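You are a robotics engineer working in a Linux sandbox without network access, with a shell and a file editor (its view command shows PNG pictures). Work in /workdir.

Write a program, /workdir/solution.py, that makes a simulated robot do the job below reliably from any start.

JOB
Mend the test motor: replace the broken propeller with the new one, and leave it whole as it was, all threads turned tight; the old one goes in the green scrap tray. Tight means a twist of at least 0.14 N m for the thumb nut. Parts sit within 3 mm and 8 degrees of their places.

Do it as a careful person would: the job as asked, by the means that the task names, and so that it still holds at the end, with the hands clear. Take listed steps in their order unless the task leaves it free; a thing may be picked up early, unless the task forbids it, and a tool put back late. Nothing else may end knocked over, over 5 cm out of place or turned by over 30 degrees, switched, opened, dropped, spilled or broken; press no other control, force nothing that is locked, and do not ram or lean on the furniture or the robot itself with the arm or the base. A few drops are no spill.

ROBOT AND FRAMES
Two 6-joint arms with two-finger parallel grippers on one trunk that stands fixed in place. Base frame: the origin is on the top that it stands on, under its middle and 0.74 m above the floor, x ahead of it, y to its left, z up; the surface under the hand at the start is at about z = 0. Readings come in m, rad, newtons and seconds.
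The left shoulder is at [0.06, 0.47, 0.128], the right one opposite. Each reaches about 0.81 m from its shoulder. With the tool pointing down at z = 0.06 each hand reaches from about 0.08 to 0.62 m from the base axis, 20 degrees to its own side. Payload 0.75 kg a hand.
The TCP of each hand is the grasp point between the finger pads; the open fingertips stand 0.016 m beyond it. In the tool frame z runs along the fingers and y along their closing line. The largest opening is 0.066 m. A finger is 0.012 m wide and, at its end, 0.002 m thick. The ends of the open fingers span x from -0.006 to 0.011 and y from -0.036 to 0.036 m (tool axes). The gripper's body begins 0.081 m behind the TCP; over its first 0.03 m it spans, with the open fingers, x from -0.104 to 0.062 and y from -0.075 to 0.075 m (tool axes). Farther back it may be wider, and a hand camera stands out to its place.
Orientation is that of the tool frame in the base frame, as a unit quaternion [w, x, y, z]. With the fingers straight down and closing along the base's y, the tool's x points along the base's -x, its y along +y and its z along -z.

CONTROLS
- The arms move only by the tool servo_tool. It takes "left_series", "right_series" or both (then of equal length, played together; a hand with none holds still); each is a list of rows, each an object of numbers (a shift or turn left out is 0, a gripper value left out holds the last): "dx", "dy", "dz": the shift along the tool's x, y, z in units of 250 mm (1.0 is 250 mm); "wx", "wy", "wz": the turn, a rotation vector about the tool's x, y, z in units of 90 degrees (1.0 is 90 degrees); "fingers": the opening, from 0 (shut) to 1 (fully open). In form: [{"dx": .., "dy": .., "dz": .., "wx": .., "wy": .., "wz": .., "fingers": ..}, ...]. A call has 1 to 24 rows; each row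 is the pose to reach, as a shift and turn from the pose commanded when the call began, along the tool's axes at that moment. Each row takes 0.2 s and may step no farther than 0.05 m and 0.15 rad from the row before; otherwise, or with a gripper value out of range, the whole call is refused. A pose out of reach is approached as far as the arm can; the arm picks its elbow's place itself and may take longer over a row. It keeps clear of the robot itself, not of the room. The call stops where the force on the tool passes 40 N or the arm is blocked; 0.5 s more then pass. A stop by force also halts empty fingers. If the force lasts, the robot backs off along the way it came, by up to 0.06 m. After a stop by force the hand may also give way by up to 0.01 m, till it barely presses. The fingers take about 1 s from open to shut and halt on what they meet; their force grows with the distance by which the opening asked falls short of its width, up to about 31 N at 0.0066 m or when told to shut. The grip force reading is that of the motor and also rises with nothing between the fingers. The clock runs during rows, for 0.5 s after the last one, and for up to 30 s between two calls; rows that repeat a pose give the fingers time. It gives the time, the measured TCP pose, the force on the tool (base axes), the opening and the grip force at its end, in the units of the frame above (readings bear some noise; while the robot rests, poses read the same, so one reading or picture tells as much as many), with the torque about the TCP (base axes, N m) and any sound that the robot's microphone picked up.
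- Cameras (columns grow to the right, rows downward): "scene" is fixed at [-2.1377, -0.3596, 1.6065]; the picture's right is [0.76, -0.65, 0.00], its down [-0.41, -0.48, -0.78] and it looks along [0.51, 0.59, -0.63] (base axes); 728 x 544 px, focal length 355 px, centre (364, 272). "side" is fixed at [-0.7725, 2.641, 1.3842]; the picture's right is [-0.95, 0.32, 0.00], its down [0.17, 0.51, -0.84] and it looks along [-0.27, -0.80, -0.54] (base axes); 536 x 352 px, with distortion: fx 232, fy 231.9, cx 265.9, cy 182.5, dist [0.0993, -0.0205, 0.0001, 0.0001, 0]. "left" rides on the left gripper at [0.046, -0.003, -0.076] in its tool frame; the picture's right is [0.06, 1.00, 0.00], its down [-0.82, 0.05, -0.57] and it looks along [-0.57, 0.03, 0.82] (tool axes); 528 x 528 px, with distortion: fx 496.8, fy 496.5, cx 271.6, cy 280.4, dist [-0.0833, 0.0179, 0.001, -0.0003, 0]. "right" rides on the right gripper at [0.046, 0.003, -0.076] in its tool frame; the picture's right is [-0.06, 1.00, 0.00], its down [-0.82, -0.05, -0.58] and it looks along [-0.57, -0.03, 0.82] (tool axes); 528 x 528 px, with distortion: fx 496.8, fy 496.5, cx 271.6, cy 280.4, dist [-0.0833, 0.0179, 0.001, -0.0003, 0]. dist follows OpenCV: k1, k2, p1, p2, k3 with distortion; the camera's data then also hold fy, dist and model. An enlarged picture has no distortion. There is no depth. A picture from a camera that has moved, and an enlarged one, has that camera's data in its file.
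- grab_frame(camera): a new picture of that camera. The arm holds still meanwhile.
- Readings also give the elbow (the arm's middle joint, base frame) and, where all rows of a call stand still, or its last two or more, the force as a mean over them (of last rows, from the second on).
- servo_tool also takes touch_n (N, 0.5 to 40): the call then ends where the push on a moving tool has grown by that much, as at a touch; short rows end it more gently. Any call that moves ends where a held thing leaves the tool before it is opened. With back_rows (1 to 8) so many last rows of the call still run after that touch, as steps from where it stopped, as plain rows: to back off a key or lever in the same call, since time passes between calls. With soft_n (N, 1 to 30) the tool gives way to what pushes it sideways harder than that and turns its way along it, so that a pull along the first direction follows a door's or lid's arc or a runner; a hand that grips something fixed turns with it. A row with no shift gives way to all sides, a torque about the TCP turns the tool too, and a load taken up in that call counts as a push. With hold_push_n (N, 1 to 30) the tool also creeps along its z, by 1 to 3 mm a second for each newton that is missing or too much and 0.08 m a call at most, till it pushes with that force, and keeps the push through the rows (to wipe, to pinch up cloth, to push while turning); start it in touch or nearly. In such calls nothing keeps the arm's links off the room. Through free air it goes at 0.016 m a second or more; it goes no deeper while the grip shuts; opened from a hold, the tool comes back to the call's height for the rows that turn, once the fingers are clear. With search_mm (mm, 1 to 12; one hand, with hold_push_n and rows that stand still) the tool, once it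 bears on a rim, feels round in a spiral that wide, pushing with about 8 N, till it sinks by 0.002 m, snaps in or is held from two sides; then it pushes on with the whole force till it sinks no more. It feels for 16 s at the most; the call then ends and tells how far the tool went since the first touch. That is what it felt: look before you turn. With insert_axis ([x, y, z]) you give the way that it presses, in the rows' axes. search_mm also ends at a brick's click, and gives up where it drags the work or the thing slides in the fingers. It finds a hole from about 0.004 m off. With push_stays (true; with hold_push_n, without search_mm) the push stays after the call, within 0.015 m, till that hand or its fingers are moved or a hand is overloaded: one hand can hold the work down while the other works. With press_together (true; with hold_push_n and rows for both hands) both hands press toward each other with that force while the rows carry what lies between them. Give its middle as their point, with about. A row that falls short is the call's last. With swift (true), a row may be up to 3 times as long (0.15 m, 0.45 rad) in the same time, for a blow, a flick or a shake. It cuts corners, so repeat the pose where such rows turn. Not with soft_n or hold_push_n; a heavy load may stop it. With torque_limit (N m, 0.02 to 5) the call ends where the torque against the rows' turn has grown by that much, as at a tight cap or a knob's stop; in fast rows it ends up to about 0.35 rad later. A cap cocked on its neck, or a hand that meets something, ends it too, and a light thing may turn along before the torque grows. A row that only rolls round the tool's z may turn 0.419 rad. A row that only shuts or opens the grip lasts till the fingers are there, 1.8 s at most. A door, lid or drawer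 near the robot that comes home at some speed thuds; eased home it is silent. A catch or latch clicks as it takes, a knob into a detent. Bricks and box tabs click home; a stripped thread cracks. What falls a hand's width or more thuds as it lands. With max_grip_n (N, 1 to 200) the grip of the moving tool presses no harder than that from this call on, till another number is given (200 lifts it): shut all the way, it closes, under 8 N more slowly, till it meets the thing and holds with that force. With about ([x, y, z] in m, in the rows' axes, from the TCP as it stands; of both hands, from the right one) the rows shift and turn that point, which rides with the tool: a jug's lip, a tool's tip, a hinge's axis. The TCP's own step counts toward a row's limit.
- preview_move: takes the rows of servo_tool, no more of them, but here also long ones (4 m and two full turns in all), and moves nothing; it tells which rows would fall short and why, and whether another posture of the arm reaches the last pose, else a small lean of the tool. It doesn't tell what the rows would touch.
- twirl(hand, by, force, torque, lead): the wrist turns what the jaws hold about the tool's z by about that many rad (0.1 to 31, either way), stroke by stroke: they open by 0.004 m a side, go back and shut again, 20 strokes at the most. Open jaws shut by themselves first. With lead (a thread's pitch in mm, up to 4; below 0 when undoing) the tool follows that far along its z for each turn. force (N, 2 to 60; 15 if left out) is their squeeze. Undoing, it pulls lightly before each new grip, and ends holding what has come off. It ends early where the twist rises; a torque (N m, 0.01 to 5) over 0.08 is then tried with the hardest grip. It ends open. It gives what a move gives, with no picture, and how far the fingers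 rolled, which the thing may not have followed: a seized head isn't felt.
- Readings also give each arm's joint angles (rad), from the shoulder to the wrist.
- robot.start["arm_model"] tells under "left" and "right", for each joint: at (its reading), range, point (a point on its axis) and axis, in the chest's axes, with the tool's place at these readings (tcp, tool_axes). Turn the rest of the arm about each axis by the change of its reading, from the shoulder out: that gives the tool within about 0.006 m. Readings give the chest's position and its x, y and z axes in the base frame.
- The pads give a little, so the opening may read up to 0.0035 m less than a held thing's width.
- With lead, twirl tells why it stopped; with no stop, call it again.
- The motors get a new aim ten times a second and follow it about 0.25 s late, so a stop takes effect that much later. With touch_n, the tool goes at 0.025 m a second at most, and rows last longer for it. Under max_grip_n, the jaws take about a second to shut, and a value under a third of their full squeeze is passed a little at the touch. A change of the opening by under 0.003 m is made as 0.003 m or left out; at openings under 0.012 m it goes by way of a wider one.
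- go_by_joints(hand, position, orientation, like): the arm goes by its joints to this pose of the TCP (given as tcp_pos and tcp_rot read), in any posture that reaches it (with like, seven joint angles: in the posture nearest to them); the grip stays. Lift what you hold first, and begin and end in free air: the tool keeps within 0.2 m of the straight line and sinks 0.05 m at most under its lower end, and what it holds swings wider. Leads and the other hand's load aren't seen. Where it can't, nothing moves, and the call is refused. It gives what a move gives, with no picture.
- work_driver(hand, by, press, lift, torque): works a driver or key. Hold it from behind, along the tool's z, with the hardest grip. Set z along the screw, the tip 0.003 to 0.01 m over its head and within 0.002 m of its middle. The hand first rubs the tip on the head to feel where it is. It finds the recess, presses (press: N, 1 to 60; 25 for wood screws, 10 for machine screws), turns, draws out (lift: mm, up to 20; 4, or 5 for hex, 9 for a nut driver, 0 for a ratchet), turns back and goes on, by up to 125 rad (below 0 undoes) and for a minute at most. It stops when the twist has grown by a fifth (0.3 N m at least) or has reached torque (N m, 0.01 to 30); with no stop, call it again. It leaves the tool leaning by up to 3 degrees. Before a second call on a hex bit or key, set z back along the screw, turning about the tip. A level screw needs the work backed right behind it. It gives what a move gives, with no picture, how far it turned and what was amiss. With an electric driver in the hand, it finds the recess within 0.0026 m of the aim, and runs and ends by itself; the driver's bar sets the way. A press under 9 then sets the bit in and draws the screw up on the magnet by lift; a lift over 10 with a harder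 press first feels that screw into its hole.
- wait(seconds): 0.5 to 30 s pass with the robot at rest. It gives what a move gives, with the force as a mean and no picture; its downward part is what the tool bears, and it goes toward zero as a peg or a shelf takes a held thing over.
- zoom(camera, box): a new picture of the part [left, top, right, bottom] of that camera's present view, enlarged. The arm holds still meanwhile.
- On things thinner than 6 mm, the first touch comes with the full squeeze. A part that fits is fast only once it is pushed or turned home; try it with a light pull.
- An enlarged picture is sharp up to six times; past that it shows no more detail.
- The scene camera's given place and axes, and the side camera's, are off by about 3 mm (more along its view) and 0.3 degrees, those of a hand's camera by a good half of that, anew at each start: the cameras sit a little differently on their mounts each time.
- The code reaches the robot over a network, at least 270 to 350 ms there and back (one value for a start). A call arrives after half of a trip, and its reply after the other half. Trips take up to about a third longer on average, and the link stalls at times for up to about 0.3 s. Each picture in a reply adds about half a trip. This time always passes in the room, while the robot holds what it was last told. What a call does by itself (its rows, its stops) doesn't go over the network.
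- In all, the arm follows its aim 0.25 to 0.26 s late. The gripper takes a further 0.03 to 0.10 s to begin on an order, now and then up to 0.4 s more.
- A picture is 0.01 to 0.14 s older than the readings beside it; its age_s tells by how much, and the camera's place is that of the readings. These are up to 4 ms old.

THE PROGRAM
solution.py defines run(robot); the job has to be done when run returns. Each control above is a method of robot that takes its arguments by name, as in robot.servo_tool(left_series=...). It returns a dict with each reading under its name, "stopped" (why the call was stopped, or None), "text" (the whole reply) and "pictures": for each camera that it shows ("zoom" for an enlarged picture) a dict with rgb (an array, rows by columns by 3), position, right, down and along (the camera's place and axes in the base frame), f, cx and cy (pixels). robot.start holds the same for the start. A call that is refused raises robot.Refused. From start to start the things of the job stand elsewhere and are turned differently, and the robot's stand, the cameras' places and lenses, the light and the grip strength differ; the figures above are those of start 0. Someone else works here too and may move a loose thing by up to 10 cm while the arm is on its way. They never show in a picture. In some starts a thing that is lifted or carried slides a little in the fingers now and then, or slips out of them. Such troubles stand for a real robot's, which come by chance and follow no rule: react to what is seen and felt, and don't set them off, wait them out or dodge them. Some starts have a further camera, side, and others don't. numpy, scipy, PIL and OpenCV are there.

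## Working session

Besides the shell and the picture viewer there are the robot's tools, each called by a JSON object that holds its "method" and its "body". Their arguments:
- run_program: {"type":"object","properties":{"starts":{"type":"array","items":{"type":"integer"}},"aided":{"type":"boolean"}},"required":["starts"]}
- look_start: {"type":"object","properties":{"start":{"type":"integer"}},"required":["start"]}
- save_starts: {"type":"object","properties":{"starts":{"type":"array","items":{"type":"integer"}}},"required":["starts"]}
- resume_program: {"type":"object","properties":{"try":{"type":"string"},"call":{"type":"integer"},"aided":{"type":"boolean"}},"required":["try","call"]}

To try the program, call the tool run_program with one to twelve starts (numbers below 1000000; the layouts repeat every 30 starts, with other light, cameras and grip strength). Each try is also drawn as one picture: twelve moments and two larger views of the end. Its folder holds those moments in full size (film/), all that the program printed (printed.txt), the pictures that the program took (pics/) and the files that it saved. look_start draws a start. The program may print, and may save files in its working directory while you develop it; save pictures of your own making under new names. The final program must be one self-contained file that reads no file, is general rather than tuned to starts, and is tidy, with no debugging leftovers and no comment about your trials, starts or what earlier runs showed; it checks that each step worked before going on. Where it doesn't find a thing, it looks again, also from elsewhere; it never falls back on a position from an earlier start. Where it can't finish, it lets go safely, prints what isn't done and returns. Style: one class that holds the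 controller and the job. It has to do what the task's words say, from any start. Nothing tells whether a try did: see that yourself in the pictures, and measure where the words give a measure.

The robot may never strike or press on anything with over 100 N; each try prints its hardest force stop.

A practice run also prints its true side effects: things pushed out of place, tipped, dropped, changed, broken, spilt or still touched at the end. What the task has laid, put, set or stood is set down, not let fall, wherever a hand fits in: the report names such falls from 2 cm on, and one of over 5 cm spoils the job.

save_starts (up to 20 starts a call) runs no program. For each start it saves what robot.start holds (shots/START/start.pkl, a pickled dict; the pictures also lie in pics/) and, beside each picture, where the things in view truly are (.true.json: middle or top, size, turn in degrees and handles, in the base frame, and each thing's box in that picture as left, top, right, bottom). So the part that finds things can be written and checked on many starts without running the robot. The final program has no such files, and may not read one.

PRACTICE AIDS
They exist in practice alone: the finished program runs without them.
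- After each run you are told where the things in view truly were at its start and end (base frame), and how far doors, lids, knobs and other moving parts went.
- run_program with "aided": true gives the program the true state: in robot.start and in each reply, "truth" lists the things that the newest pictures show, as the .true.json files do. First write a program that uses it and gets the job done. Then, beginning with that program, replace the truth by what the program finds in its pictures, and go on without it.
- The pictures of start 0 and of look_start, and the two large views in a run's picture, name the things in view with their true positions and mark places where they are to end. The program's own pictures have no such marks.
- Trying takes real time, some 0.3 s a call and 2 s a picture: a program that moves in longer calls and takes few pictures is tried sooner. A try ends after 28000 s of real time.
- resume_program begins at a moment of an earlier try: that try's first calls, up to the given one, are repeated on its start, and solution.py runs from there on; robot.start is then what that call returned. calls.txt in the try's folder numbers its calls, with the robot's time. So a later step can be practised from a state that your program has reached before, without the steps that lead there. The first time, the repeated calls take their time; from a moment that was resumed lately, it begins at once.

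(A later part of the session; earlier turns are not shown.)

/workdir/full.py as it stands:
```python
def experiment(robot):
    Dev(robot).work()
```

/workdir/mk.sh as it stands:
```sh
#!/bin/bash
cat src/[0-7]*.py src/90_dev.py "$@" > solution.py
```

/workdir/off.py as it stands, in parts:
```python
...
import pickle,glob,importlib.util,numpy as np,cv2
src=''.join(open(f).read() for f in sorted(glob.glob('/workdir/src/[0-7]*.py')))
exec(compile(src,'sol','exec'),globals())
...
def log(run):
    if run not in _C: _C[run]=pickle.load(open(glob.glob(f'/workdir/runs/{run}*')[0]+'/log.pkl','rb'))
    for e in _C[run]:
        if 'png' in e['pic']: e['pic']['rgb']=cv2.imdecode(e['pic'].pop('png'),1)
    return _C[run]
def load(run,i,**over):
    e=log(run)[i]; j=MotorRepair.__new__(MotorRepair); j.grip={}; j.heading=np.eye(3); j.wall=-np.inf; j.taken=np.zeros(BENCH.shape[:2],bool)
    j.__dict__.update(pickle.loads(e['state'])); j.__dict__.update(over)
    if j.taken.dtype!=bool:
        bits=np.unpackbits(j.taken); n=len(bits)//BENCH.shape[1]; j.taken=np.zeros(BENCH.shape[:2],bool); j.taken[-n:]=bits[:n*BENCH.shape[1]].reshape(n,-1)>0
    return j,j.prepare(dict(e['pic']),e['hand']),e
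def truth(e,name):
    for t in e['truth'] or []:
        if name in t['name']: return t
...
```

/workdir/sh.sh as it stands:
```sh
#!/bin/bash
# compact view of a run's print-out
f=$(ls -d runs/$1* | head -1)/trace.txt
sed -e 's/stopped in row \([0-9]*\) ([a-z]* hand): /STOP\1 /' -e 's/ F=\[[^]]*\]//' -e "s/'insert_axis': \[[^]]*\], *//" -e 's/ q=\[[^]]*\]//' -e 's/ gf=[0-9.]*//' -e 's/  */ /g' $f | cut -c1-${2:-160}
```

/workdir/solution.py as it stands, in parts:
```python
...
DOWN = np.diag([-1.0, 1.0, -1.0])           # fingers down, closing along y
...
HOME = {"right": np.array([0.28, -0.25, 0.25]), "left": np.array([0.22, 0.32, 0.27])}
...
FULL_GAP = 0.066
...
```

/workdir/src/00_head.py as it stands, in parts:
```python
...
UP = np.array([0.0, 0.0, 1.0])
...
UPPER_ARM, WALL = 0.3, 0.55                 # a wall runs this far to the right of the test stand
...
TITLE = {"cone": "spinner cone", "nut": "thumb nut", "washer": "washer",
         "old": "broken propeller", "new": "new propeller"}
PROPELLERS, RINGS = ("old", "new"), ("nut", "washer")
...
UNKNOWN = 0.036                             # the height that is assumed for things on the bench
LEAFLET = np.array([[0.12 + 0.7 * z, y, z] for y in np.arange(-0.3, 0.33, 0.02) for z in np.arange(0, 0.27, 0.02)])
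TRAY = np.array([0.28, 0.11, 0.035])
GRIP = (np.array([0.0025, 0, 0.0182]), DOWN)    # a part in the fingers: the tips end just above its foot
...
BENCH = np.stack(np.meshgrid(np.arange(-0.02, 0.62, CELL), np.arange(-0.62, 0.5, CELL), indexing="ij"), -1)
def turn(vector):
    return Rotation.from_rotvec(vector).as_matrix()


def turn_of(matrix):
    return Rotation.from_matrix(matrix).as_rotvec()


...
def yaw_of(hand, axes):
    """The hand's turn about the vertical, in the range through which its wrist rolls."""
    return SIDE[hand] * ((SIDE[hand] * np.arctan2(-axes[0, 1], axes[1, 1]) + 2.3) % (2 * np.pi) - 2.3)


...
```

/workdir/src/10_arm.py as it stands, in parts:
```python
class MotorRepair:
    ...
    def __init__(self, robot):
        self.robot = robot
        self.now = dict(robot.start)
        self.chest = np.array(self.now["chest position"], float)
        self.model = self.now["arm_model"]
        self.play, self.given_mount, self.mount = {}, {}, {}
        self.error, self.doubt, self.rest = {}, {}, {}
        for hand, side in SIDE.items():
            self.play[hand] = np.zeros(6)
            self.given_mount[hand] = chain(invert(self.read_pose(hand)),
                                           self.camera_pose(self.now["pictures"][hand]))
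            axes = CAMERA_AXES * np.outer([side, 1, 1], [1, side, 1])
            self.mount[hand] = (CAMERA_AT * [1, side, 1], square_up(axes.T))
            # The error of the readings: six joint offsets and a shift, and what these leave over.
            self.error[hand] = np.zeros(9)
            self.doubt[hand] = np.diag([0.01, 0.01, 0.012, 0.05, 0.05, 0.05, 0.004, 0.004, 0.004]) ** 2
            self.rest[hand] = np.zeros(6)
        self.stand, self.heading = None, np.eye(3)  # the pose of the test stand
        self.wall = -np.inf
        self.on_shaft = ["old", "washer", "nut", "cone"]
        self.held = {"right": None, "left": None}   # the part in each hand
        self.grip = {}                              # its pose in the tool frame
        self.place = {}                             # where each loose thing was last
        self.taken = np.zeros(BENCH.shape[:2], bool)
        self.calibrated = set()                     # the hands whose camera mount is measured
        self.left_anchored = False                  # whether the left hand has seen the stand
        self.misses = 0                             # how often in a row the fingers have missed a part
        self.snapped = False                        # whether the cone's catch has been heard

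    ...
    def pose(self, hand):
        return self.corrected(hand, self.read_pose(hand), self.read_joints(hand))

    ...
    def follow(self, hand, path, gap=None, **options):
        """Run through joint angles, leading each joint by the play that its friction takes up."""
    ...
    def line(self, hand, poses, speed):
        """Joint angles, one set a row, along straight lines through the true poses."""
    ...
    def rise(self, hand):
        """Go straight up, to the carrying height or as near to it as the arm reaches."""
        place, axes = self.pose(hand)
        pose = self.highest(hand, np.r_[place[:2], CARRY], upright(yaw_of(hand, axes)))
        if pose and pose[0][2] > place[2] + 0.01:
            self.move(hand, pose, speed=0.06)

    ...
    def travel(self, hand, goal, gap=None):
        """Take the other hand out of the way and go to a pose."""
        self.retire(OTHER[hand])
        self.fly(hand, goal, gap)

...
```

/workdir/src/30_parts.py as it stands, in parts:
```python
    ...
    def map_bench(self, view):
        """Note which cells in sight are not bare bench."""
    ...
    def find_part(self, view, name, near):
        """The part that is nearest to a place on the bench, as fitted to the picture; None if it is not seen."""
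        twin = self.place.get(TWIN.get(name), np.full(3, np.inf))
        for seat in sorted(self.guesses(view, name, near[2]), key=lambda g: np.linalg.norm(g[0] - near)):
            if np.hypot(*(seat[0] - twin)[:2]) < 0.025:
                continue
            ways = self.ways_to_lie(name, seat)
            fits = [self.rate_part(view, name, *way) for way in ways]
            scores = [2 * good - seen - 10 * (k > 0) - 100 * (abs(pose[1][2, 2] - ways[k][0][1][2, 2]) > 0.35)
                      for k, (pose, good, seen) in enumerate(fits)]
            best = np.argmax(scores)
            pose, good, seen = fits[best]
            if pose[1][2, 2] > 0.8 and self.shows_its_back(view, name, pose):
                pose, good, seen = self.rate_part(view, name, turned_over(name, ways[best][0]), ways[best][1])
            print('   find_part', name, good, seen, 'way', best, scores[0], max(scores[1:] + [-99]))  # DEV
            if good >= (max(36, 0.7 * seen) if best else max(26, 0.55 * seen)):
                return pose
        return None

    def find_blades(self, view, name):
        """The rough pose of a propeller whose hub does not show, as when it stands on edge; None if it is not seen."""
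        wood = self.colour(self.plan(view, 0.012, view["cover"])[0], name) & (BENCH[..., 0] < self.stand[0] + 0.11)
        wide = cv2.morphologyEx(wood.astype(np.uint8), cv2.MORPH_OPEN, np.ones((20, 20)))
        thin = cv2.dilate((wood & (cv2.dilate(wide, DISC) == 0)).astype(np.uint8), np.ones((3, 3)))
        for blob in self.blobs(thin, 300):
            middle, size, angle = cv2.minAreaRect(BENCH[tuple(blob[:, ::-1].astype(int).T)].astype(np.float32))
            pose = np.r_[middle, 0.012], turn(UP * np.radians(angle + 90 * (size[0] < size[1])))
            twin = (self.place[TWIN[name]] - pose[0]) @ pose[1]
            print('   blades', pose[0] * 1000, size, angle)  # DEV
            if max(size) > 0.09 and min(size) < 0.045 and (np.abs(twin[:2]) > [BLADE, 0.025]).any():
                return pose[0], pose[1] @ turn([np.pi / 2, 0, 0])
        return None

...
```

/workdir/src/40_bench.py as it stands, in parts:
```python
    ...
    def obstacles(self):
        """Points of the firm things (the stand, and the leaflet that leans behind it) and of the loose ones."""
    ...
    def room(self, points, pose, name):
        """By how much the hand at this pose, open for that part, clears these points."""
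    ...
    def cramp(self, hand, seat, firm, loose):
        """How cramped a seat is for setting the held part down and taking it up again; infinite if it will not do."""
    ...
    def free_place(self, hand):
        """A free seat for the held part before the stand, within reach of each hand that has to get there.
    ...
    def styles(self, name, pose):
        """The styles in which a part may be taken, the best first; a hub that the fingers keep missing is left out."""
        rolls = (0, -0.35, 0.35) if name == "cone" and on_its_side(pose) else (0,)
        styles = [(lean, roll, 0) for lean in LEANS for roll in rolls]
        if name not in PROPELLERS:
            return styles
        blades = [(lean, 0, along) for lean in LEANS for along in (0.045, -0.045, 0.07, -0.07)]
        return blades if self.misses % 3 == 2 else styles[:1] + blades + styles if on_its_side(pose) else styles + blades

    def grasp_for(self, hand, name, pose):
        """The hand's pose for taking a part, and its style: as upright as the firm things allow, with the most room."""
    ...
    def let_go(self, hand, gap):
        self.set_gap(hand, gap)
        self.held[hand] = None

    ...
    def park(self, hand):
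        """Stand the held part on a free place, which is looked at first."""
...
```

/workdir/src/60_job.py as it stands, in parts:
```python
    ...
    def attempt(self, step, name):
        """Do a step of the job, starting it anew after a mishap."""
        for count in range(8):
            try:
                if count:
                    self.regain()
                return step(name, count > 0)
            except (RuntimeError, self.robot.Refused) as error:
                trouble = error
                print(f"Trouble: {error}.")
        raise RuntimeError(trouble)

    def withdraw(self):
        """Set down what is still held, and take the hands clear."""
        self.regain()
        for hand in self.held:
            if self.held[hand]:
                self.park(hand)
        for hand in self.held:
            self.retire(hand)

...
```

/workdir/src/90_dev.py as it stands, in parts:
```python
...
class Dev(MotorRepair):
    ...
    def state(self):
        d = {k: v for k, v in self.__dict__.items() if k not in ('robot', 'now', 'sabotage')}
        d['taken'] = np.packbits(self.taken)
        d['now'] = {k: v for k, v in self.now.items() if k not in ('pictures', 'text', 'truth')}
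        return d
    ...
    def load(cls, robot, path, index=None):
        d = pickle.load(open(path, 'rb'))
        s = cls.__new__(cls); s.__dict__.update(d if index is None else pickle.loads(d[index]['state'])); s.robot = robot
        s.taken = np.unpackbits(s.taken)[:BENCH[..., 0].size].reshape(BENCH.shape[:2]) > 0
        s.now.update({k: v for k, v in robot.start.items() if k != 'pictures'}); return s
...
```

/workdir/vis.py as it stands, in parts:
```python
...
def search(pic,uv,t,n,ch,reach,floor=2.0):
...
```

```bash
cd /workdir && cat > /tmp/ed.py <<'EOF'
import sys; sys.path.insert(0,'/workdir'); from sub import sub
sub('30_parts.py','''            if np.hypot(*(seat[0] - twin)[:2]) < 0.025:
                continue''','''            if np.hypot(*(seat[0] - twin)[:2]) < 0.025 or seat[0][0] > self.stand[0] + BEHIND:
                continue''')
sub('30_parts.py','''(BENCH[..., 0] < self.stand[0] + 0.11)''','''(BENCH[..., 0] < self.stand[0] + BEHIND)''')
sub('00_head.py','''LEAFLET = np.array([[0.12 + 0.7 * z, y, z]''','''BEHIND = 0.11                               # the bench is free this far behind the shaft; then comes a leaflet
LEAFLET = np.array([[0.12 + 0.7 * z, y, z]''')
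EOF
python3 /tmp/ed.py
cat > x20.py <<'EOF'
from off import *
import json
j,v,e=load('033_start1',3,misses=0); j.error['right'][:]=0; j.rest['right'][:]=0; j.taken[:]=False
for d in sorted(glob.glob('shots/*'),key=lambda s:int(s.split('/')[1]))[:30]:
    T={}
    for f in glob.glob(d+'/pics/*.true.json')+glob.glob(d+'/*.true.json'):
        x=json.load(open(f)); x=x if isinstance(x,list) else x.get('things',x)
        for t in x: T.setdefault(t['name'],t)
    if 'new propeller' not in T or 'motor test stand' not in T: print(d,'?'); continue
    j.stand=np.array(T['motor test stand']['centre'])*[1,1,0]; j.wall=j.stand[1]-WALL; j.on_shaft=[]
    n=T['new propeller']; pose=(np.array(n['centre'])-[0,0,.006],turn(UP*np.radians(n['yaw'])))
    g=j.grasp_for('right','new',pose)
    print(d[6:],(pose[0]-j.stand)[:2],n['yaw'],g and (g[1],round(np.degrees(yaw_of('right',g[0][1]))),round(j.room(j.obstacles()[0],g[0],'new'),3)),end=' | ')
EOF
python3 x20.py
cat > x21.py <<'EOF'
import sys,time
from off import *
for run,i in (('041_start23',27),('041_start23',28),('041_start18',38),('035_start1',8),('035_start4',6)):
    j,v,e=load(run,i,misses=0)
    held=[(h,n) for h,n in j.held.items() if n]
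    cases=held if run[:3]=='041' else [(h,n) for h in ('left','right') for n in ('nut','cone','new','old')]
    for hand,name in cases:
            if run[:3]!='041': j.held={'left':None,'right':None}; j.held[hand]=name; j.grip[hand]=GRIP
            else: j.map_bench(v)
            t=time.process_time()
            try: s=j.free_place(hand); r=((s[0]-j.stand)*1000, np.degrees(turn_of(s[1]))[2], j.cramp(hand,s,*j.obstacles()))
            except RuntimeError as x: r=x
            print(run,i,hand,name,r,round(time.process_time()-t,1))
EOF
echo; python3 x21.py
```

```text
0 [-0.13 -0.18] 34.0 ((0, 0, 0), 34, np.float64(0.064)) | 1 [-0.07 -0.2 ] -21.0 ((0, 0, 0), -21, np.float64(0.072)) | 2 [-0.14 -0.15] -16.0 ((0, 0, 0), -16, np.float64(0.063)) | 3 [-0.15 -0.21] 18.0 ((0, 0, 0), 18, np.float64(0.062)) | 4 [ 0.05 -0.21] -17.0 ((0, 0, 0), -17, np.float64(0.014)) | 5 [-0.14 -0.21] -2.0 ((0, 0, 0), -2, np.float64(0.094)) | 6 [-0.09 -0.16] 11.0 ((0, 0, 0), 11, np.float64(0.035)) | 7 [-0.07 -0.24] 24.0 ((0, 0, 0), 24, np.float64(0.072)) | 8 [-0.15 -0.16] -28.0 ((0, 0, 0), -28, np.float64(0.094)) | 9 [-0.05 -0.22] 3.0 ((0, 0, 0), 3, np.float64(0.084)) | 10 [-0.02 -0.26] 7.0 ((0, 0, 0), 7, np.float64(0.062)) | 11 [-0.02 -0.12] -4.0 ((0, 0, 0), -4, np.float64(0.02)) | 12 [-0.11 -0.18] -13.0 ((0, 0, 0), -13, np.float64(0.087)) | 13 [-0.05 -0.25] -22.0 ((0, 0, 0), -22, np.float64(0.07)) | 14 [-0.09 -0.19] -12.0 ((0, 0, 0), -12, np.float64(0.086)) | 15 [-0.07 -0.19] 38.0 ((0, 0, 0), 38, np.float64(0.04)) | 16 [-0.05 -0.25] 21.0 ((0, 0, 0), 21, np.float64(0.072)) | 17 [-0.02 -0.26] -9.0 ((0, 0, 0), -9, np.float64(0.052)) | 18 [-0.07 -0.19] 23.0 ((0, 0, 0), 23, np.float64(0.042)) | 19 [-0.14 -0.17] -26.0 ((0, 0, 0), -26, np.float64(0.094)) | 20 [-0.02 -0.16] 15.0 ((0, 0, 0), 15, np.float64(0.042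)) | 21 [-0.03 -0.2 ] -28.0 ((0, 0, 0), -28, np.float64(0.052)) | 22 [-0.02 -0.19] -4.0 ((0, 0, 0), -4, np.float64(0.061)) | 23 [-0.14 -0.19] 5.0 ((0, 0, 0), 5, np.float64(0.062)) | 24 [-0.   -0.22] -3.0 ((0, 0, 0), -3, np.float64(0.052)) | 25 [-0.06 -0.15] -10.0 ((0, 0, 0), -10, np.float64(0.042)) | 26 [-0.04 -0.21] 22.0 ((0, 0, 0), 22, np.float64(0.056)) | 27 [-0.15 -0.13] -16.0 ((0, 0, 0), -16, np.float64(0.051)) | 28 [-0.01 -0.14] 1.0 ((0, 0, 0), 1, np.float64(0.037)) | 29 [-0.06 -0.2 ] 20.0 ((0, 0, 0), 20, np.float64(0.056)) | 
041_start23 27 right old (array([-162.82,   98.35,    0.  ]), np.float64(0.0), np.float64(0.0018488870728347213)) 0.2
041_start23 28 right old (array([-162.82,   98.35,    0.  ]), np.float64(0.0), np.float64(0.0018488870728347213)) 0.2
035_start1 8 left nut (array([-139.61,  119.59,    0.  ]), np.float64(89.99999999999999), 0) 0.6
035_start1 8 left cone (array([-139.61,  119.59,    0.  ]), np.float64(89.99999999999999), 0) 0.5
035_start1 8 left new (array([-139.61,  119.59,    0.  ]), np.float64(0.0), np.float64(0.01279599999999979)) 0.4
035_start1 8 left old (array([-139.61,  119.59,    0.  ]), np.float64(0.0), np.float64(0.01279599999999979)) 0.4
035_start1 8 right nut (array([-155.61,  -16.41,    0.  ]), np.float64(0.0), 0) 0.1
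035_start1 8 right cone (array([-155.61,  -16.41,    0.  ]), np.float64(0.0), 0) 0.1
035_start1 8 right new (array([-187.61,  -16.41,    0.  ]), np.float64(0.0), np.float64(0.0005917911037403821)) 0.1
035_start1 8 right old (array([-139.61,  119.59,    0.  ]), np.float64(0.0), np.float64(0.01279599999999979)) 0.4
035_start4 6 left nut (array([-167.45,   87.74,    0.  ]), np.float64(0.0), 0) 0.3
035_start4 6 left cone (array([-167.45,   79.74,    0.  ]), np.float64(0.0), 0) 0.3
035_start4 6 left new (array([-167.45,   95.74,    0.  ]), np.float64(0.0), np.float64(0.004458046621293527)) 0.5
035_start4 6 left old (array([-191.45,   95.74,    0.  ]), np.float64(0.0), 0) 0.1
035_start4 6 right nut (array([-151.45,  -16.26,    0.  ]), np.float64(0.0), 0) 0.1
035_start4 6 right cone (array([-151.45,  -16.26,    0.  ]), np.float64(0.0), 0) 0.1
035_start4 6 right new (array([-191.45,  -16.26,    0.  ]), np.float64(0.0), 0) 0.1
035_start4 6 right old (array([-167.45,   95.74,    0.  ]), np.float64(0.0), np.float64(0.004458046621293527)) 0.5
```

```bash
cd /workdir && cat > x24.py <<'EOF'
import sys,time
from off import *
for run,i,name in (('041_start21',8,'cone'),('041_start20',53,'new'),('041_start19',42,'new'),('041_start19',42,'old'),('041_start22',66,'new'),('033_start2',31,'new'),('033_start2',31,'old')):
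    j,v,e=load(run,i,misses=0)
    t=truth(e,TITLE[name])
    print('==',run,i,name,e['hand'],t and (np.round(np.array(t['centre'])-j.stand,3),t['tilt'],t['yaw']), j.on_shaft, j.held)
    if not t or name not in j.place: continue
    j.map_bench(v)
    p=j.find_part(v,name,np.array(t['centre'])*[1,1,0])
    if not p and name in PROPELLERS: p=j.find_blades(v,name); print('  blades ->',p and ((p[0]-j.stand),np.degrees(np.arctan2(p[1][1,0],p[1][0,0]))))
    if p:
        for hand in ('right','left'):
            t0=time.process_time(); g=j.grasp_for(hand,name,p)
            print('  ',hand,g and (g[1],g[0][0]-j.stand,np.degrees(yaw_of(hand,g[0][1]))),round(time.process_time()-t0,1))
j,v,e=load('041_start18',38,misses=0); print(j.held,j.on_shaft)
for i in range(36,len(log('041_start18'))):
    j,v,e=load('041_start18',i,misses=0)
    for h,n in j.held.items():
        if n:
            j.map_bench(v)
            try: s=j.free_place(h); r=((s[0]-j.stand)*1000, np.degrees(turn_of(s[1]))[2], j.cramp(h,s,*j.obstacles()))
            except RuntimeError as x: r=x
            print(i,h,n,r)
EOF
python3 x24.py
```

```text
== 041_start21 8 cone right (array([-0.1 , -0.03,  0.02]), 118, 14.0) ['old', 'washer', 'nut'] {'right': None, 'left': None}
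   find_part cone 84 88 way 12 -40 70
   right ((0, -0.35, 0), array([-0.11, -0.01,  0.03]), np.float64(99.28387516406553)) 0.0
   left None 0.0
== 041_start20 53 new right (array([-0.04, -0.1 ,  0.01]), 180, -6.0) [] {'right': None, 'left': None}
   tips 15 0
   find_part new 68 78 way 0 60 44
   right ((0, 0, 0.07), array([-0.11, -0.08,  0.02]), np.float64(174.24306744061292)) 0.0
   left None 0.0
== 041_start19 42 new left (array([-0.14, -0.17,  0.03]), 0, -26.0) [] {'right': None, 'left': None}
   blades [273.22 -16.26  12.  ] (0.03034995123744011, 0.14264768362045288) 22.442745208740234
   blades [ 233.56 -180.75   12.  ] (0.01956005208194256, 0.08047565817832947) 64.79885864257812
   blades [415.02 -39.85  12.  ] (0.036319367587566376, 0.04978948459029198) 3.814100980758667
   blades [468.56 -38.28  12.  ] (0.03848734870553017, 0.06328688561916351) 1.4688109159469604
  blades -> None
== 041_start19 42 old left (array([-0.1 ,  0.01,  0.01]), 0, -66.0) [] {'right': None, 'left': None}
   find_part old 66 69 way 0 63 53
   right ((0, 0, 0.045), array([-0.12,  0.04,  0.02]), np.float64(115.48415789362194)) 0.0
   left ((-0.6, 0, 0), array([-0.1 ,  0.  ,  0.02]), np.float64(-64.51584210637806)) 0.0
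== 041_start22 66 new right (array([-0.07,  0.03,  0.01]), 90, 83.0) [] {'right': None, 'left': None}
   blades [331.01  31.9   12.  ] (0.14621733129024506, 0.028988774865865707) 87.13760375976562
  blades -> (array([-0.06,  0.07,  0.01]), np.float64(87.13760375976561))
   right ((-0.3, 0, 0.07), array([-0.05,  0.14,  0.02]), np.float64(87.1376037597656)) 0.0
   left ((0, 0, 0.045), array([-0.06,  0.12,  0.02]), np.float64(87.13760375976561)) 0.0
== 033_start2 31 new right (array([-0.14, -0.15,  0.03]), 0, -16.0) [] {'right': None, 'left': None}
   tips 0 0
   find_part new 67 73 way 1 31 51
   right ((0, 0, 0), array([-0.13, -0.15,  0.04]), np.float64(-15.056183909187562)) 0.0
   left None 0.0
== 033_start2 31 old right (array([-0.08, -0.01,  0.02]), 90, -84.0) [] {'right': None, 'left': None}
   blades [310.58 -47.58  12.  ] (0.028811348602175713, 0.22062397003173828) 1.0050930976867676
  blades -> (array([-0.08, -0.01,  0.01]), np.float64(91.00509309768675))
   right None 0.0
   left None 0.0
{'right': None, 'left': None} ['old']
```

```bash
cd /workdir && cat > /tmp/ed.py <<'EOF'
import sys; sys.path.insert(0,'/workdir'); from sub import sub
sub('10_arm.py','''        self.now = dict(robot.start)
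''','''        self.mishaps = (RuntimeError, ValueError, cv2.error, robot.Refused)
        self.now = dict(robot.start)
''')
sub('60_job.py','''            except (RuntimeError, self.robot.Refused) as error:
                trouble = error''','''            except self.mishaps as error:
                trouble = error''')
sub('60_job.py','''        except (RuntimeError, self.robot.Refused) as error:
            print(f"The hands''','''        except self.mishaps as error:
            print(f"The hands''')
sub('60_job.py','''    def withdraw(self):''','''    def unload(self, hand):
        """Stand the held part on a free place; failing that, lower it at the hand's waiting place till it touches."""
        try:
            self.park(hand)
        except self.mishaps:
            self.travel(hand, (HOME[hand], DOWN))
            self.follow(hand, self.line(hand, [(HOME[hand] * [1, 1, 0.04], DOWN)], 0.06), touch_n=12)
            self.let_go(hand, FULL_GAP)
            self.rise(hand)

    def withdraw(self):''')
sub('60_job.py','''            if self.held[hand]:
                self.park(hand)
        for hand in self.held:
            self.retire''','''            if self.held[hand]:
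                self.unload(hand)
        for hand in self.held:
            self.retire''')
sub('40_bench.py','''for along in (0.045, -0.045, 0.07, -0.07)]''','''for along in (0.045, -0.045, 0.07, -0.07, 0.09, -0.09)]''')
sub('90_dev.py',"if k not in ('robot', 'now', 'sabotage')","if k not in ('robot', 'now', 'sabotage', 'mishaps')")
sub('90_dev.py',"s.robot = robot\n","s.robot = robot; s.misses = getattr(s, 'misses', 0); s.mishaps = (RuntimeError, ValueError, cv2.error, robot.Refused)\n")
EOF
python3 /tmp/ed.py; python3 x24.py | tail -5; ./mk.sh full.py; python3 -m pyflakes solution.py 2>/dev/null | head
```

```text
   blades [310.58 -47.58  12.  ] (0.028811348602175713, 0.22062397003173828) 1.0050930976867676
  blades -> (array([-0.08, -0.01,  0.01]), np.float64(91.00509309768675))
   right ((0, 0, 0.09), array([-0.07, -0.1 ,  0.02]), np.float64(-88.99490690231326)) 0.0
   left ((0.3, 0, 0.09), array([-0.07,  0.09,  0.02]), np.float64(91.00509309768675)) 0.0
{'right': None, 'left': None} ['old']
```

{"method": "run_program", "body": {"starts": [23], "aided": true}}

```text
start 23: the program ran to its end; ended at 848 s after 321 calls; force stops 0; side effects: none; picture: runs/042_start23/film.png
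truly, at the start (base frame, m): drive plate middle [0.39, -0.04, 0.111], turned -90.0 degrees; new propeller middle [0.25, -0.231, 0.03], turned 5.0 degrees; spinner cone middle [0.39, -0.04, 0.154], turned -90.0 degrees; broken propeller middle [0.39, -0.033, 0.119], turned -90.0 degrees; scrap top [0.35, 0.19, 0.004], turned -90.0 degrees; peg block middle [0.25, -0.231, 0.016], turned 5.0 degrees; motor test stand middle [0.39, -0.04, 0.079], turned -90.0 degrees; green scrap tray middle [0.35, 0.19, 0.018], turned -90.0 degrees; leaflet middle [0.616, -0.099, 0.133], turned -89.0 degrees; receiver pack middle [0.32, 0.36, 0.015], turned -86.0 degrees; radio receiver middle [0.44, 0.36, 0.01], turned -93.0 degrees
truly, at the end (base frame, m): new propeller middle [0.391, -0.041, 0.119], turned -90.0 degrees; prop washer middle [0.27, -0.258, 0.014], turned -37.0 degrees; spinner cone middle [0.234, -0.062, 0.026], turned -90.0 degrees; broken propeller middle [0.345, 0.191, 0.01], turned 0.0 degrees; scrap top [0.35, 0.19, 0.004], turned -90.0 degrees; peg block middle [0.25, -0.231, 0.016], turned 6.0 degrees; receiver pack middle [0.32, 0.36, 0.015], turned -86.0 degrees; clamp bar middle [0.26, 0.49, 0.022], turned -90.0 degrees; motor test stand middle [0.391, -0.041, 0.079], turned -91.0 degrees; green scrap tray middle [0.35, 0.19, 0.018], turned -90.0 degrees; radio receiver middle [0.44, 0.36, 0.01], turned -93.0 degrees; small parts board middle [0.26, 0.573, 0.012], turned -90.0 degrees; leaflet middle [0.616, -0.099, 0.133], turned -89.0 degrees; radio bay middle [0.42, 0.57, 0.041], turned -90.0 degrees
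Trouble: the washer does not go onto the shaft.
Trouble: there is no room for the washer.
Trouble: there is no room for the washer.
Trouble: there is no room for the washer.
Trouble: there is no room for the washer.
Trouble: there is no room for the washer.
Trouble: there is no room for the washer.
Trouble: there is no room for the washer.
Not done: fitting the washer, fitting the thumb nut, fitting the spinner cone.
```

```bash
cd /workdir && ./sh.sh 042_start23 150 > /tmp/t.txt; grep -n "Trouble\|PICK\|ON SHAFT" /tmp/t.txt | head -30; n=$(grep -n "PICK right washer" /tmp/t.txt | tail -1 | cut -d: -f1); sed -n "$n,+75p" /tmp/t.txt
```

```text
19: ON SHAFT cone (array([ -0.08, 0.01, 129.14]), array([-0.02, -0.03, 0. ]))
43: ON SHAFT nut (array([ -0.82, 0.01, 133.41]), array([-0.01, -0.04, 0. ]))
107: ON SHAFT washer (array([ -0.36, 0.02, 125.52]), array([ 0.02, -0.01, -90. ]))
137: ON SHAFT old (array([ -0.08, 0.02, 113.69]), array([ -0.03, 0. , -89.67]))
169: PICK left old (0, 0, 0) 0.0
206: PICK right new (0, 0, 0) 0.0
242: ON SHAFT new (array([ -0.2 , -0.04, 113.65]), array([ 0. , -0.02, -89.37]))
249: PICK right washer (0, 0, 0) 0.0
327:Trouble: the washer does not go onto the shaft.
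354:Trouble: there is no room for the washer.
379:Trouble: there is no room for the washer.
404:Trouble: there is no room for the washer.
429:Trouble: there is no room for the washer.
454:Trouble: there is no room for the washer.
479:Trouble: there is no room for the washer.
504:Trouble: there is no room for the washer.
 PICK right washer (0, 0, 0) 0.0
#165 [350] servo r17 p=[-132.9 -80.6 52.9] r=[ 0.3 0. -60.4] Tz=0.02 gap=46.8 j7=2.086 
#166 look 44
 find_part washer 69 72 way 0 66 -40
#167 [354] servo r5 {'touch_n': 12} p=[-136.8 -80.4 23.4] r=[ 0.1 0.2 -59.9] Tz=0.04 gap=46.8 j7=2.082 
#168 look 45
 fit_part washer 72 72
#169 [355] servo r2 p=[-135.9 -80.2 19.4] r=[ 0.7 -0.1 -59.7] Tz=-0.02 gap=46.8 j7=2.082 
#170 [357] servo r2 {'max_grip_n': 200} p=[-135.8 -80.5 18.4] r=[ 0.7 -0.1 -59.8] Tz=0.03 gap=24.2 j7=2.084 
#171 [359] servo r4 p=[-136.1 -81.1 46.3] r=[ 0.2 -0.1 -59.7] Tz=-0.03 gap=24.2 j7=2.082 
#172 [363] servo r17 p=[-50.8 0.7 201.2] r=[0.3 0.2 0.2] Tz=-0.04 gap=24.2 j7=0.963 
#173 look 46
 fit_part washer 72 72
 grip True washer [ 3.88 -0.34 17.27] lean [0.09 0.57] yaw 0.0
 TRUTH prop washer [0.337, -0.04, 0.184] yaw -31.0 tilt 0 [0.181, 0.188]
 track 43 45 [-0.59 -0.93 0.08 0.15 -0.07 0.05]
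#174 [368] servo r16 p=[ 1.5 -3.4 188.1] r=[ 0.9 -0.2 -90.1] Tz=-0.04 gap=24.2 j7=2.456 
#175 look 47
 fit_part washer 71 72
 grip True washer [ 3.72 -0.33 17.55] lean [0.47 0.61] yaw 0.0
 TRUTH prop washer [0.395, -0.039, 0.173] yaw -122.0 tilt 0 [0.17, 0.177]
 track 45 47 [ 0.15 1.18 0.68 0.22 -0.1 -0.02]
#176 [370] servo r2 p=[ 0. -4.4 188.5] r=[ 0.1 -0.2 -90.2] Tz=-0.07 gap=24.2 j7=2.456 
#177 [372] servo r8 p=[ 0.5 -4. 176. ] r=[ 1.3 0. -89.9] Tz=-0.01 gap=24.2 j7=2.452 
#178 [376] servo r18 p=[ 0.8 -4.4 175.8] r=[ 1.4 0.2 -89.8] Tz=0.03 gap=23.9 j7=2.449 
#179 [381] servo r18 p=[ 1.5 -3.8 175.9] r=[ 1.5 0.2 -89.8] Tz=0.01 gap=23.9 j7=2.449 
#180 [386] servo r18 p=[ 1.4 -4. 175.9] r=[ 1.8 0.2 -89.9] Tz=0.01 gap=23.9 j7=2.45 
#181 [390] servo r18 p=[ 0.4 -4.6 175.8] r=[ 1.8 0.2 -90. ] Tz=0.02 gap=23.9 j7=2.452 
#182 [394] servo r18 p=[ 0.5 -4.7 175.8] r=[ 1.8 0.2 -90.1] Tz=0.04 gap=23.9 j7=2.454 
#183 [399] servo r18 p=[ -1.5 -3.4 160.1] r=[ -0.3 -0. -90. ] Tz=0.02 gap=23.9 j7=2.456 
#184 [401] servo r5 p=[ -3.3 -6.2 203.2] r=[ 1.1 0. -89.9] Tz=0.0 gap=23.9 j7=2.454 
#185 [402] servo r3 p=[ 3.2 -4.6 187.2] r=[ 0.7 -0. -90.7] Tz=-0.05 gap=23.9 j7=2.461 
#186 look 48
 fit_part washer 72 72
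 grip True washer [ 4.24 -0.31 17.36] lean [-0.79 0.41] yaw -0.0
 TRUTH prop washer [0.395, -0.042, 0.172] yaw -126.0 tilt 1 [0.168, 0.175]
 track 44 46 [ 0.21 0.7 -0.34 -0.19 0.02 0.05]
#187 [404] servo r2 p=[ 1.3 -3.5 186.7] r=[ 0.1 0.4 -90.2] Tz=-0.05 gap=23.9 j7=2.456 
#188 [406] servo r7 p=[ 1. -4.2 175.5] r=[ 1.2 0.5 -90.1] Tz=-0.05 gap=23.9 j7=2.454 
#189 [411] servo r18 p=[ 0.4 -4.9 175.5] r=[ 1.3 0.5 -90.1] Tz=0.01 gap=23.9 j7=2.452 
#190 [415] servo r18 p=[ 1.5 -4.2 175.5] r=[ 1.5 0.6 -90.1] Tz=0.05 gap=23.9 j7=2.452 
#191 [420] servo r18 p=[ 0.9 -4.9 175.5] r=[ 1.6 0.6 -90.2] Tz=0.0 gap=23.9 j7=2.454 
#192 [424] servo r18 p=[ 1.2 -5. 175.5] r=[ 1.7 0.6 -90.3] Tz=0.01 gap=23.9 j7=2.456 
#193 [429] servo r18 p=[ 0. -5.3 175.5] r=[ 1.7 0.5 -90.3] Tz=0.04 gap=23.9 j7=2.457 
#194 [433] servo r18 p=[ 1. -4.3 175.5] r=[ 1.6 0.6 -90.4] Tz=0.05 gap=23.9 j7=2.459 
#195 [434] servo r2 p=[ -1.7 -7.9 183.9] r=[ 0.3 0.4 -90.4] Tz=-0.03 gap=23.9 j7=2.459 
#196 [436] servo r4 p=[ -2.9 0.2 186.3] r=[ 0.4 -0.5 -89.8] Tz=-0.03 gap=23.9 j7=2.461 
#197 look 49
 fit_part washer 71 72
 grip True washer [ 4.3 -0.3 17.28] lean [-1.61 0.57] yaw -0.0
 TRUTH prop washer [0.389, -0.037, 0.17] yaw -125.0 tilt 1 [0.167, 0.174]
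 track 40 41 [ 0.31 0.1 -0.07 0.04 0.13 -0.05]
#198 [438] servo r2 p=[ -1.1 -5.4 186.3] r=[ -0.9 -1.2 -89.8] Tz=-0.01 gap=23.9 j7=2.45 
#199 [440] servo r2 p=[ 0.9 -3.6 186. ] r=[ -0.6 -1.2 -90.2] Tz=0.06 gap=23.9 j7=2.457 
#200 [442] servo r7 p=[ 0.5 -3.7 175.5] r=[ 0.7 -0.9 -90.3] Tz=0.03 gap=23.9 j7=2.461 
#201 [446] servo r18 p=[ 0.9 -4.2 175.7] r=[ 0.8 -0.8 -90.6] Tz=-0.04 gap=23.9 j7=2.464 
#202 [451] servo r18 p=[ 1.2 -4.7 175.8] r=[ 0.9 -0.7 -90.4] Tz=0.04 gap=23.9 j7=2.461 
#203 [455] servo r18 p=[ 1.2 -4.5 175.8] r=[ 1.2 -0.7 -90.5] Tz=0.06 gap=23.9 j7=2.463 
#204 [460] servo r18 p=[ 0.4 -4.8 175.7] r=[ 1. -0.8 -90.6] Tz=0.05 gap=23.9 j7=2.466 
#205 [464] servo r18 p=[ -0.1 -4.5 175.6] r=[ 1.1 -0.7 -90.7] Tz=0.01 gap=23.9 j7=2.468 
#206 [468] servo r18 p=[ 0.4 -4.6 175.7] r=[ 1.2 -0.7 -90.6] Tz=0.01 gap=23.9 j7=2.466 
#207 [470] servo r2 p=[ -1.3 -6.7 177.6] r=[ -0.6 -0.9 -90.7] Tz=0.06 gap=23.9 j7=2.468 
#208 [471] servo r2 p=[ -1. -6.3 187.3] r=[ -0.7 -1.1 -90.8] Tz=-0.03 gap=23.9 j7=2.468 
#209 [473] servo r4 p=[ -2.3 -0.7 186.7] r=[ -0.5 -1.1 -90. ] Tz=-0.02 gap=23.9 j7=2.461 
#210 look 50
 fit_part washer 71 72
 grip True washer [ 4.26 -0.31 17.35] lean [-1.32 0.48] yaw -0.0
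 TRUTH prop washer [0.389, -0.039, 0.172] yaw -125.0 tilt 0 [0.168, 0.175]
 track 39 39 [-0.21 -0.45 0.11 0.06 -0.05 0.02]
#211 [475] servo r2 p=[ -0.3 -3.6 185.3] r=[ -0.6 -2.1 -90. ] Tz=-0.03 gap=23.9 j7=2.456 
#212 [477] servo r7 p=[ -0.4 -3.9 175.6] r=[ 0.5 -1.9 -90.1] Tz=0.04 gap=23.9 j7=2.461 
#213 [482] servo r18 p=[ 0.7 -3.4 175.6] r=[ 0.8 -1.9 -90.3] Tz=0.02 gap=23.9 j7=2.464 
#214 [486] servo r18 p=[ 0.3 -4.6 175.8] r=[ 0.9 -1.9 -90.4] Tz=0.01 gap=23.9 j7=2.464 
#215 [490] servo r18 p=[ 1.1 -4.1 175.4] r=[ 1. -1.8 -90.4] Tz=0.01 gap=23.9 j7=2.464 
#216 [495] servo r18 p=[ 0.3 -5.1 175.7] r=[ 1.2 -1.8 -90.6] Tz=0.03 gap=23.9 j7=2.468 
#217 [499] servo r18 p=[ -0.4 -4.1 175.7] r=[ 1.1 -1.7 -90.4] Tz=-0.01 gap=23.9 j7=2.466 
```

```bash
cd /workdir && sed -n "327,356p" /tmp/t.txt | cut -c1-130; grep "^#17[6-9]\|^#18[0-3]" runs/042_start23/trace.txt | cut -c1-150; for r in runs/03[78]* runs/041* runs/042*; do echo -n "$r: "; awk '/servo r18 /{ if ($0 ~ /z=|./) n++ } /look/{ if(n>1) printf "%d ", n; n=0}' $r/trace.txt; echo; done
```

```text
Trouble: the washer does not go onto the shaft.
#220 [507] servo r2 p=[ -6.8 -5.2 225.1] r=[ 2.4 -0. -89.7] Tz=-0.01 gap=23.9 j7=2.457 
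#221 [509] servo l2 p=[-177. 357.8 269.7] r=[-0.6 -0.1 -0. ] Tz=-0.03 gap=46.8 j7=0.717 
#222 [515] servo r24 p=[-111.6 -68.1 211.6] r=[-0.8 1. 64.1] Tz=-0.06 gap=23.9 j7=-0.113 
#223 [517] servo r5 p=[-133.1 -77.6 220.1] r=[ 0.1 -0. 90.1] Tz=-0.06 gap=23.9 j7=-0.536 
#224 look 51
 fit_part washer 69 72
 grip True washer [ 4.34 -0.36 17.09] lean [-0.5 0.4] yaw -0.0
 TRUTH prop washer [0.258, -0.123, 0.205] yaw 55.0 tilt 1 [0.201, 0.208]
#225 [525] servo r24 p=[-133.8 -78.6 220.5] r=[ -0.2 0. -63.6] Tz=0.06 gap=23.9 j7=2.147 
#226 [527] servo r5 p=[-128.3 -76.4 220.4] r=[ 0.2 -0.1 -90.2] Tz=0.06 gap=23.9 j7=2.604 
#227 look 52
 fit_part washer 72 72
 grip True washer [ 3.95 -0.35 17.55] lean [-0.23 0.69] yaw -0.0
 TRUTH prop washer [0.263, -0.114, 0.205] yaw -126.0 tilt 1 [0.201, 0.209]
#228 [534] servo r24 p=[-128.7 -76.7 220.5] r=[ 0.1 -0.1 63.8] Tz=-0.08 gap=23.9 j7=-0.086 
#229 [536] servo r5 p=[-133. -80.1 219.3] r=[-0. 0.2 90.1] Tz=-0.06 gap=23.9 j7=-0.538 
#230 look 53
 fit_part washer 69 72
 grip True washer [ 4.34 -0.35 17.09] lean [-0.47 0.4 ] yaw -0.0
 TRUTH prop washer [0.258, -0.125, 0.204] yaw 55.0 tilt 1 [0.2, 0.208]
#231 [543] servo r24 p=[-132.8 -78.4 222. ] r=[ 0.4 -0. -63.8] Tz=0.02 gap=23.9 j7=2.149 
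#232 [545] servo r5 p=[-129.9 -76.6 218.4] r=[ -0.2 0.1 -90.3] Tz=0.06 gap=23.9 j7=2.608 
#233 look 54
 fit_part washer 72 72
 grip True washer [ 3.94 -0.33 17.55] lean [-0.03 0.49] yaw -0.0
 TRUTH prop washer [0.261, -0.114, 0.203] yaw -126.0 tilt 1 [0.2, 0.207]
Trouble: there is no room for the washer.
#234 [553] servo r24 p=[-128.3 -76.7 218.9] r=[-0.1 0. 63.7] Tz=-0.05 gap=23.9 j7=-0.082 
#235 [555] servo r5 p=[-133.7 -78.2 220. ] r=[ 0. -0. 90.2] Tz=-0.06 gap=23.9 j7=-0.536 
#176 [370] servo r2  p=[  0.   -4.4 188.5] r=[  0.1  -0.2 -90.2] F=[-6.5, -7.6, -2.6] q=[ 945  801  470  -91 1869] Tz=-0.07 gap=24.2 gf=33.2 j7=2.456 
#177 [372] servo r8  p=[  0.5  -4.  176. ] r=[  1.3   0.  -89.9] F=[4.4, 6.5, 9.0] q=[ 944  739  629  -89 1752] Tz=-0.01 gap=24.2 gf=32.4 j7=2.452 
#178 [376] servo r18  p=[  0.8  -4.4 175.8] r=[  1.4   0.2 -89.8] F=[5.0, 7.7, 9.4] q=[ 942  736  634  -87 1749] Tz=0.03 gap=23.9 gf=33.0 j7=2.449 
#179 [381] servo r18  p=[  1.5  -3.8 175.9] r=[  1.5   0.2 -89.8] F=[6.2, 7.5, 9.4] q=[ 942  740  627  -87 1750] Tz=0.01 gap=23.9 gf=33.5 j7=2.449 
#180 [386] servo r18  p=[  1.4  -4.  175.9] r=[  1.8   0.2 -89.9] F=[6.0, 8.0, 8.9] q=[ 942  732  641  -87 1740] Tz=0.01 gap=23.9 gf=32.8 j7=2.45 
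#181 [390] servo r18  p=[  0.4  -4.6 175.8] r=[  1.8   0.2 -90. ] F=[6.7, 7.4, 8.8] q=[ 942  725  656  -87 1733] Tz=0.02 gap=23.9 gf=33.1 j7=2.452 
#182 [394] servo r18  p=[  0.5  -4.7 175.8] r=[  1.8   0.2 -90.1] F=[7.2, 7.4, 9.8] q=[ 942  724  656  -87 1733] Tz=0.04 gap=23.9 gf=32.8 j7=2.454 
#183 [399] servo r18  p=[ -1.5  -3.4 160.1] r=[ -0.3  -0.  -90. ] F=[8.7, 10.8, 2.9] q=[ 946  749  663  -86 1733] Tz=0.02 gap=23.9 gf=33.2 j7=2.456 
runs/037_start1: 2 4 
runs/038_start12: 
runs/038_start14: 6 3 
runs/038_start15: 6 9 15 2 
runs/038_start17: 
runs/038_start4: 2 3 
runs/038_start5: 3 
runs/038_start6: 10 2 6 
runs/038_start7: 2 5 
runs/041_start18: 
runs/041_start19: 
runs/041_start20: 
runs/041_start21: 
runs/041_start22: 
runs/041_start23: 
runs/042_start23: 6 6 6 6 
```

```bash
cd /workdir && grep -l search_mm runs/*/trace.txt runs/*/printed.txt 2>/dev/null | tr '\n' ' '; echo; grep -h -B1 search_mm runs/*/trace.txt | sed -e "s/'insert_axis': \[[^]]*\], *//" -e 's/ q=\[[^]]*\]//' -e 's/  */ /g' | cut -c1-330 | head -40
```

```text
runs/013_start0/printed.txt runs/021_start0/printed.txt runs/022_start0/printed.txt runs/023_start0/printed.txt runs/024_start0/printed.txt runs/025_start0/printed.txt 
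```

```bash
cd /workdir && cat > x25.py <<'EOF'
# every threading attempt: what the truth says just before, and how many circles it took
import re,glob,sys
for r in sorted(glob.glob('runs/03[78]*')+glob.glob('runs/04[1-9]*')+glob.glob('runs/05*')):
    if len(sys.argv)>1 and not any(a in r for a in sys.argv[1:]): continue
    L=open(r+'/trace.txt').read().split('\n'); out=[]
    for i,l in enumerate(L):
        m=re.match(r'\s+grip True (\w+)',l)
        if not m: continue
        seq=[]
        for k in L[i+1:]:
            if 'look' in k or 'Trouble' in k: break
            g=re.search(r'servo r(\d+) .*p=\[\s*(\S+)\s+(\S+)\s+(\S+?)\s*\]',k)
            if g: seq.append((int(g[1]),float(g[2]),float(g[3]),float(g[4])))
        if not seq or abs(seq[0][1])>10 or abs(seq[0][2])>10 or not any(s[3]<180 for s in seq): continue
        top=sum(s[0]==18 and s[3]>171 for s in seq); low=sum(s[0]==18 and s[3]<=171 for s in seq)
        out.append(f'{m[1]}:{top}/{low}')
    print(r[5:],' '.join(out))
EOF
python3 x25.py
```

```text
037_start1 new:0/1 washer:0/1 nut:1/1 cone:0/4
038_start12 new:0/0 washer:0/1 nut:0/1 cone:0/1
038_start14 new:3/3 washer:0/1 nut:0/0 cone:0/3
038_start15 new:5/1 new:2/7 new:7/8 washer:0/1 nut:0/1 cone:0/2
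038_start17 
038_start4 new:0/0 washer:0/2 nut:0/1 cone:0/3
038_start5 new:0/0 washer:0/3 nut:0/1 cone:0/0
038_start6 new:0/10 new:0/2 washer:2/4 nut:0/0 cone:0/0
038_start7 new:0/1 washer:0/2 nut:0/0 cone:0/5
041_start18 
041_start19 
041_start20 
041_start21 
041_start22 
041_start23 
042_start23 new:0/1 washer:5/1 washer:6/0 washer:6/0 washer:5/1
```

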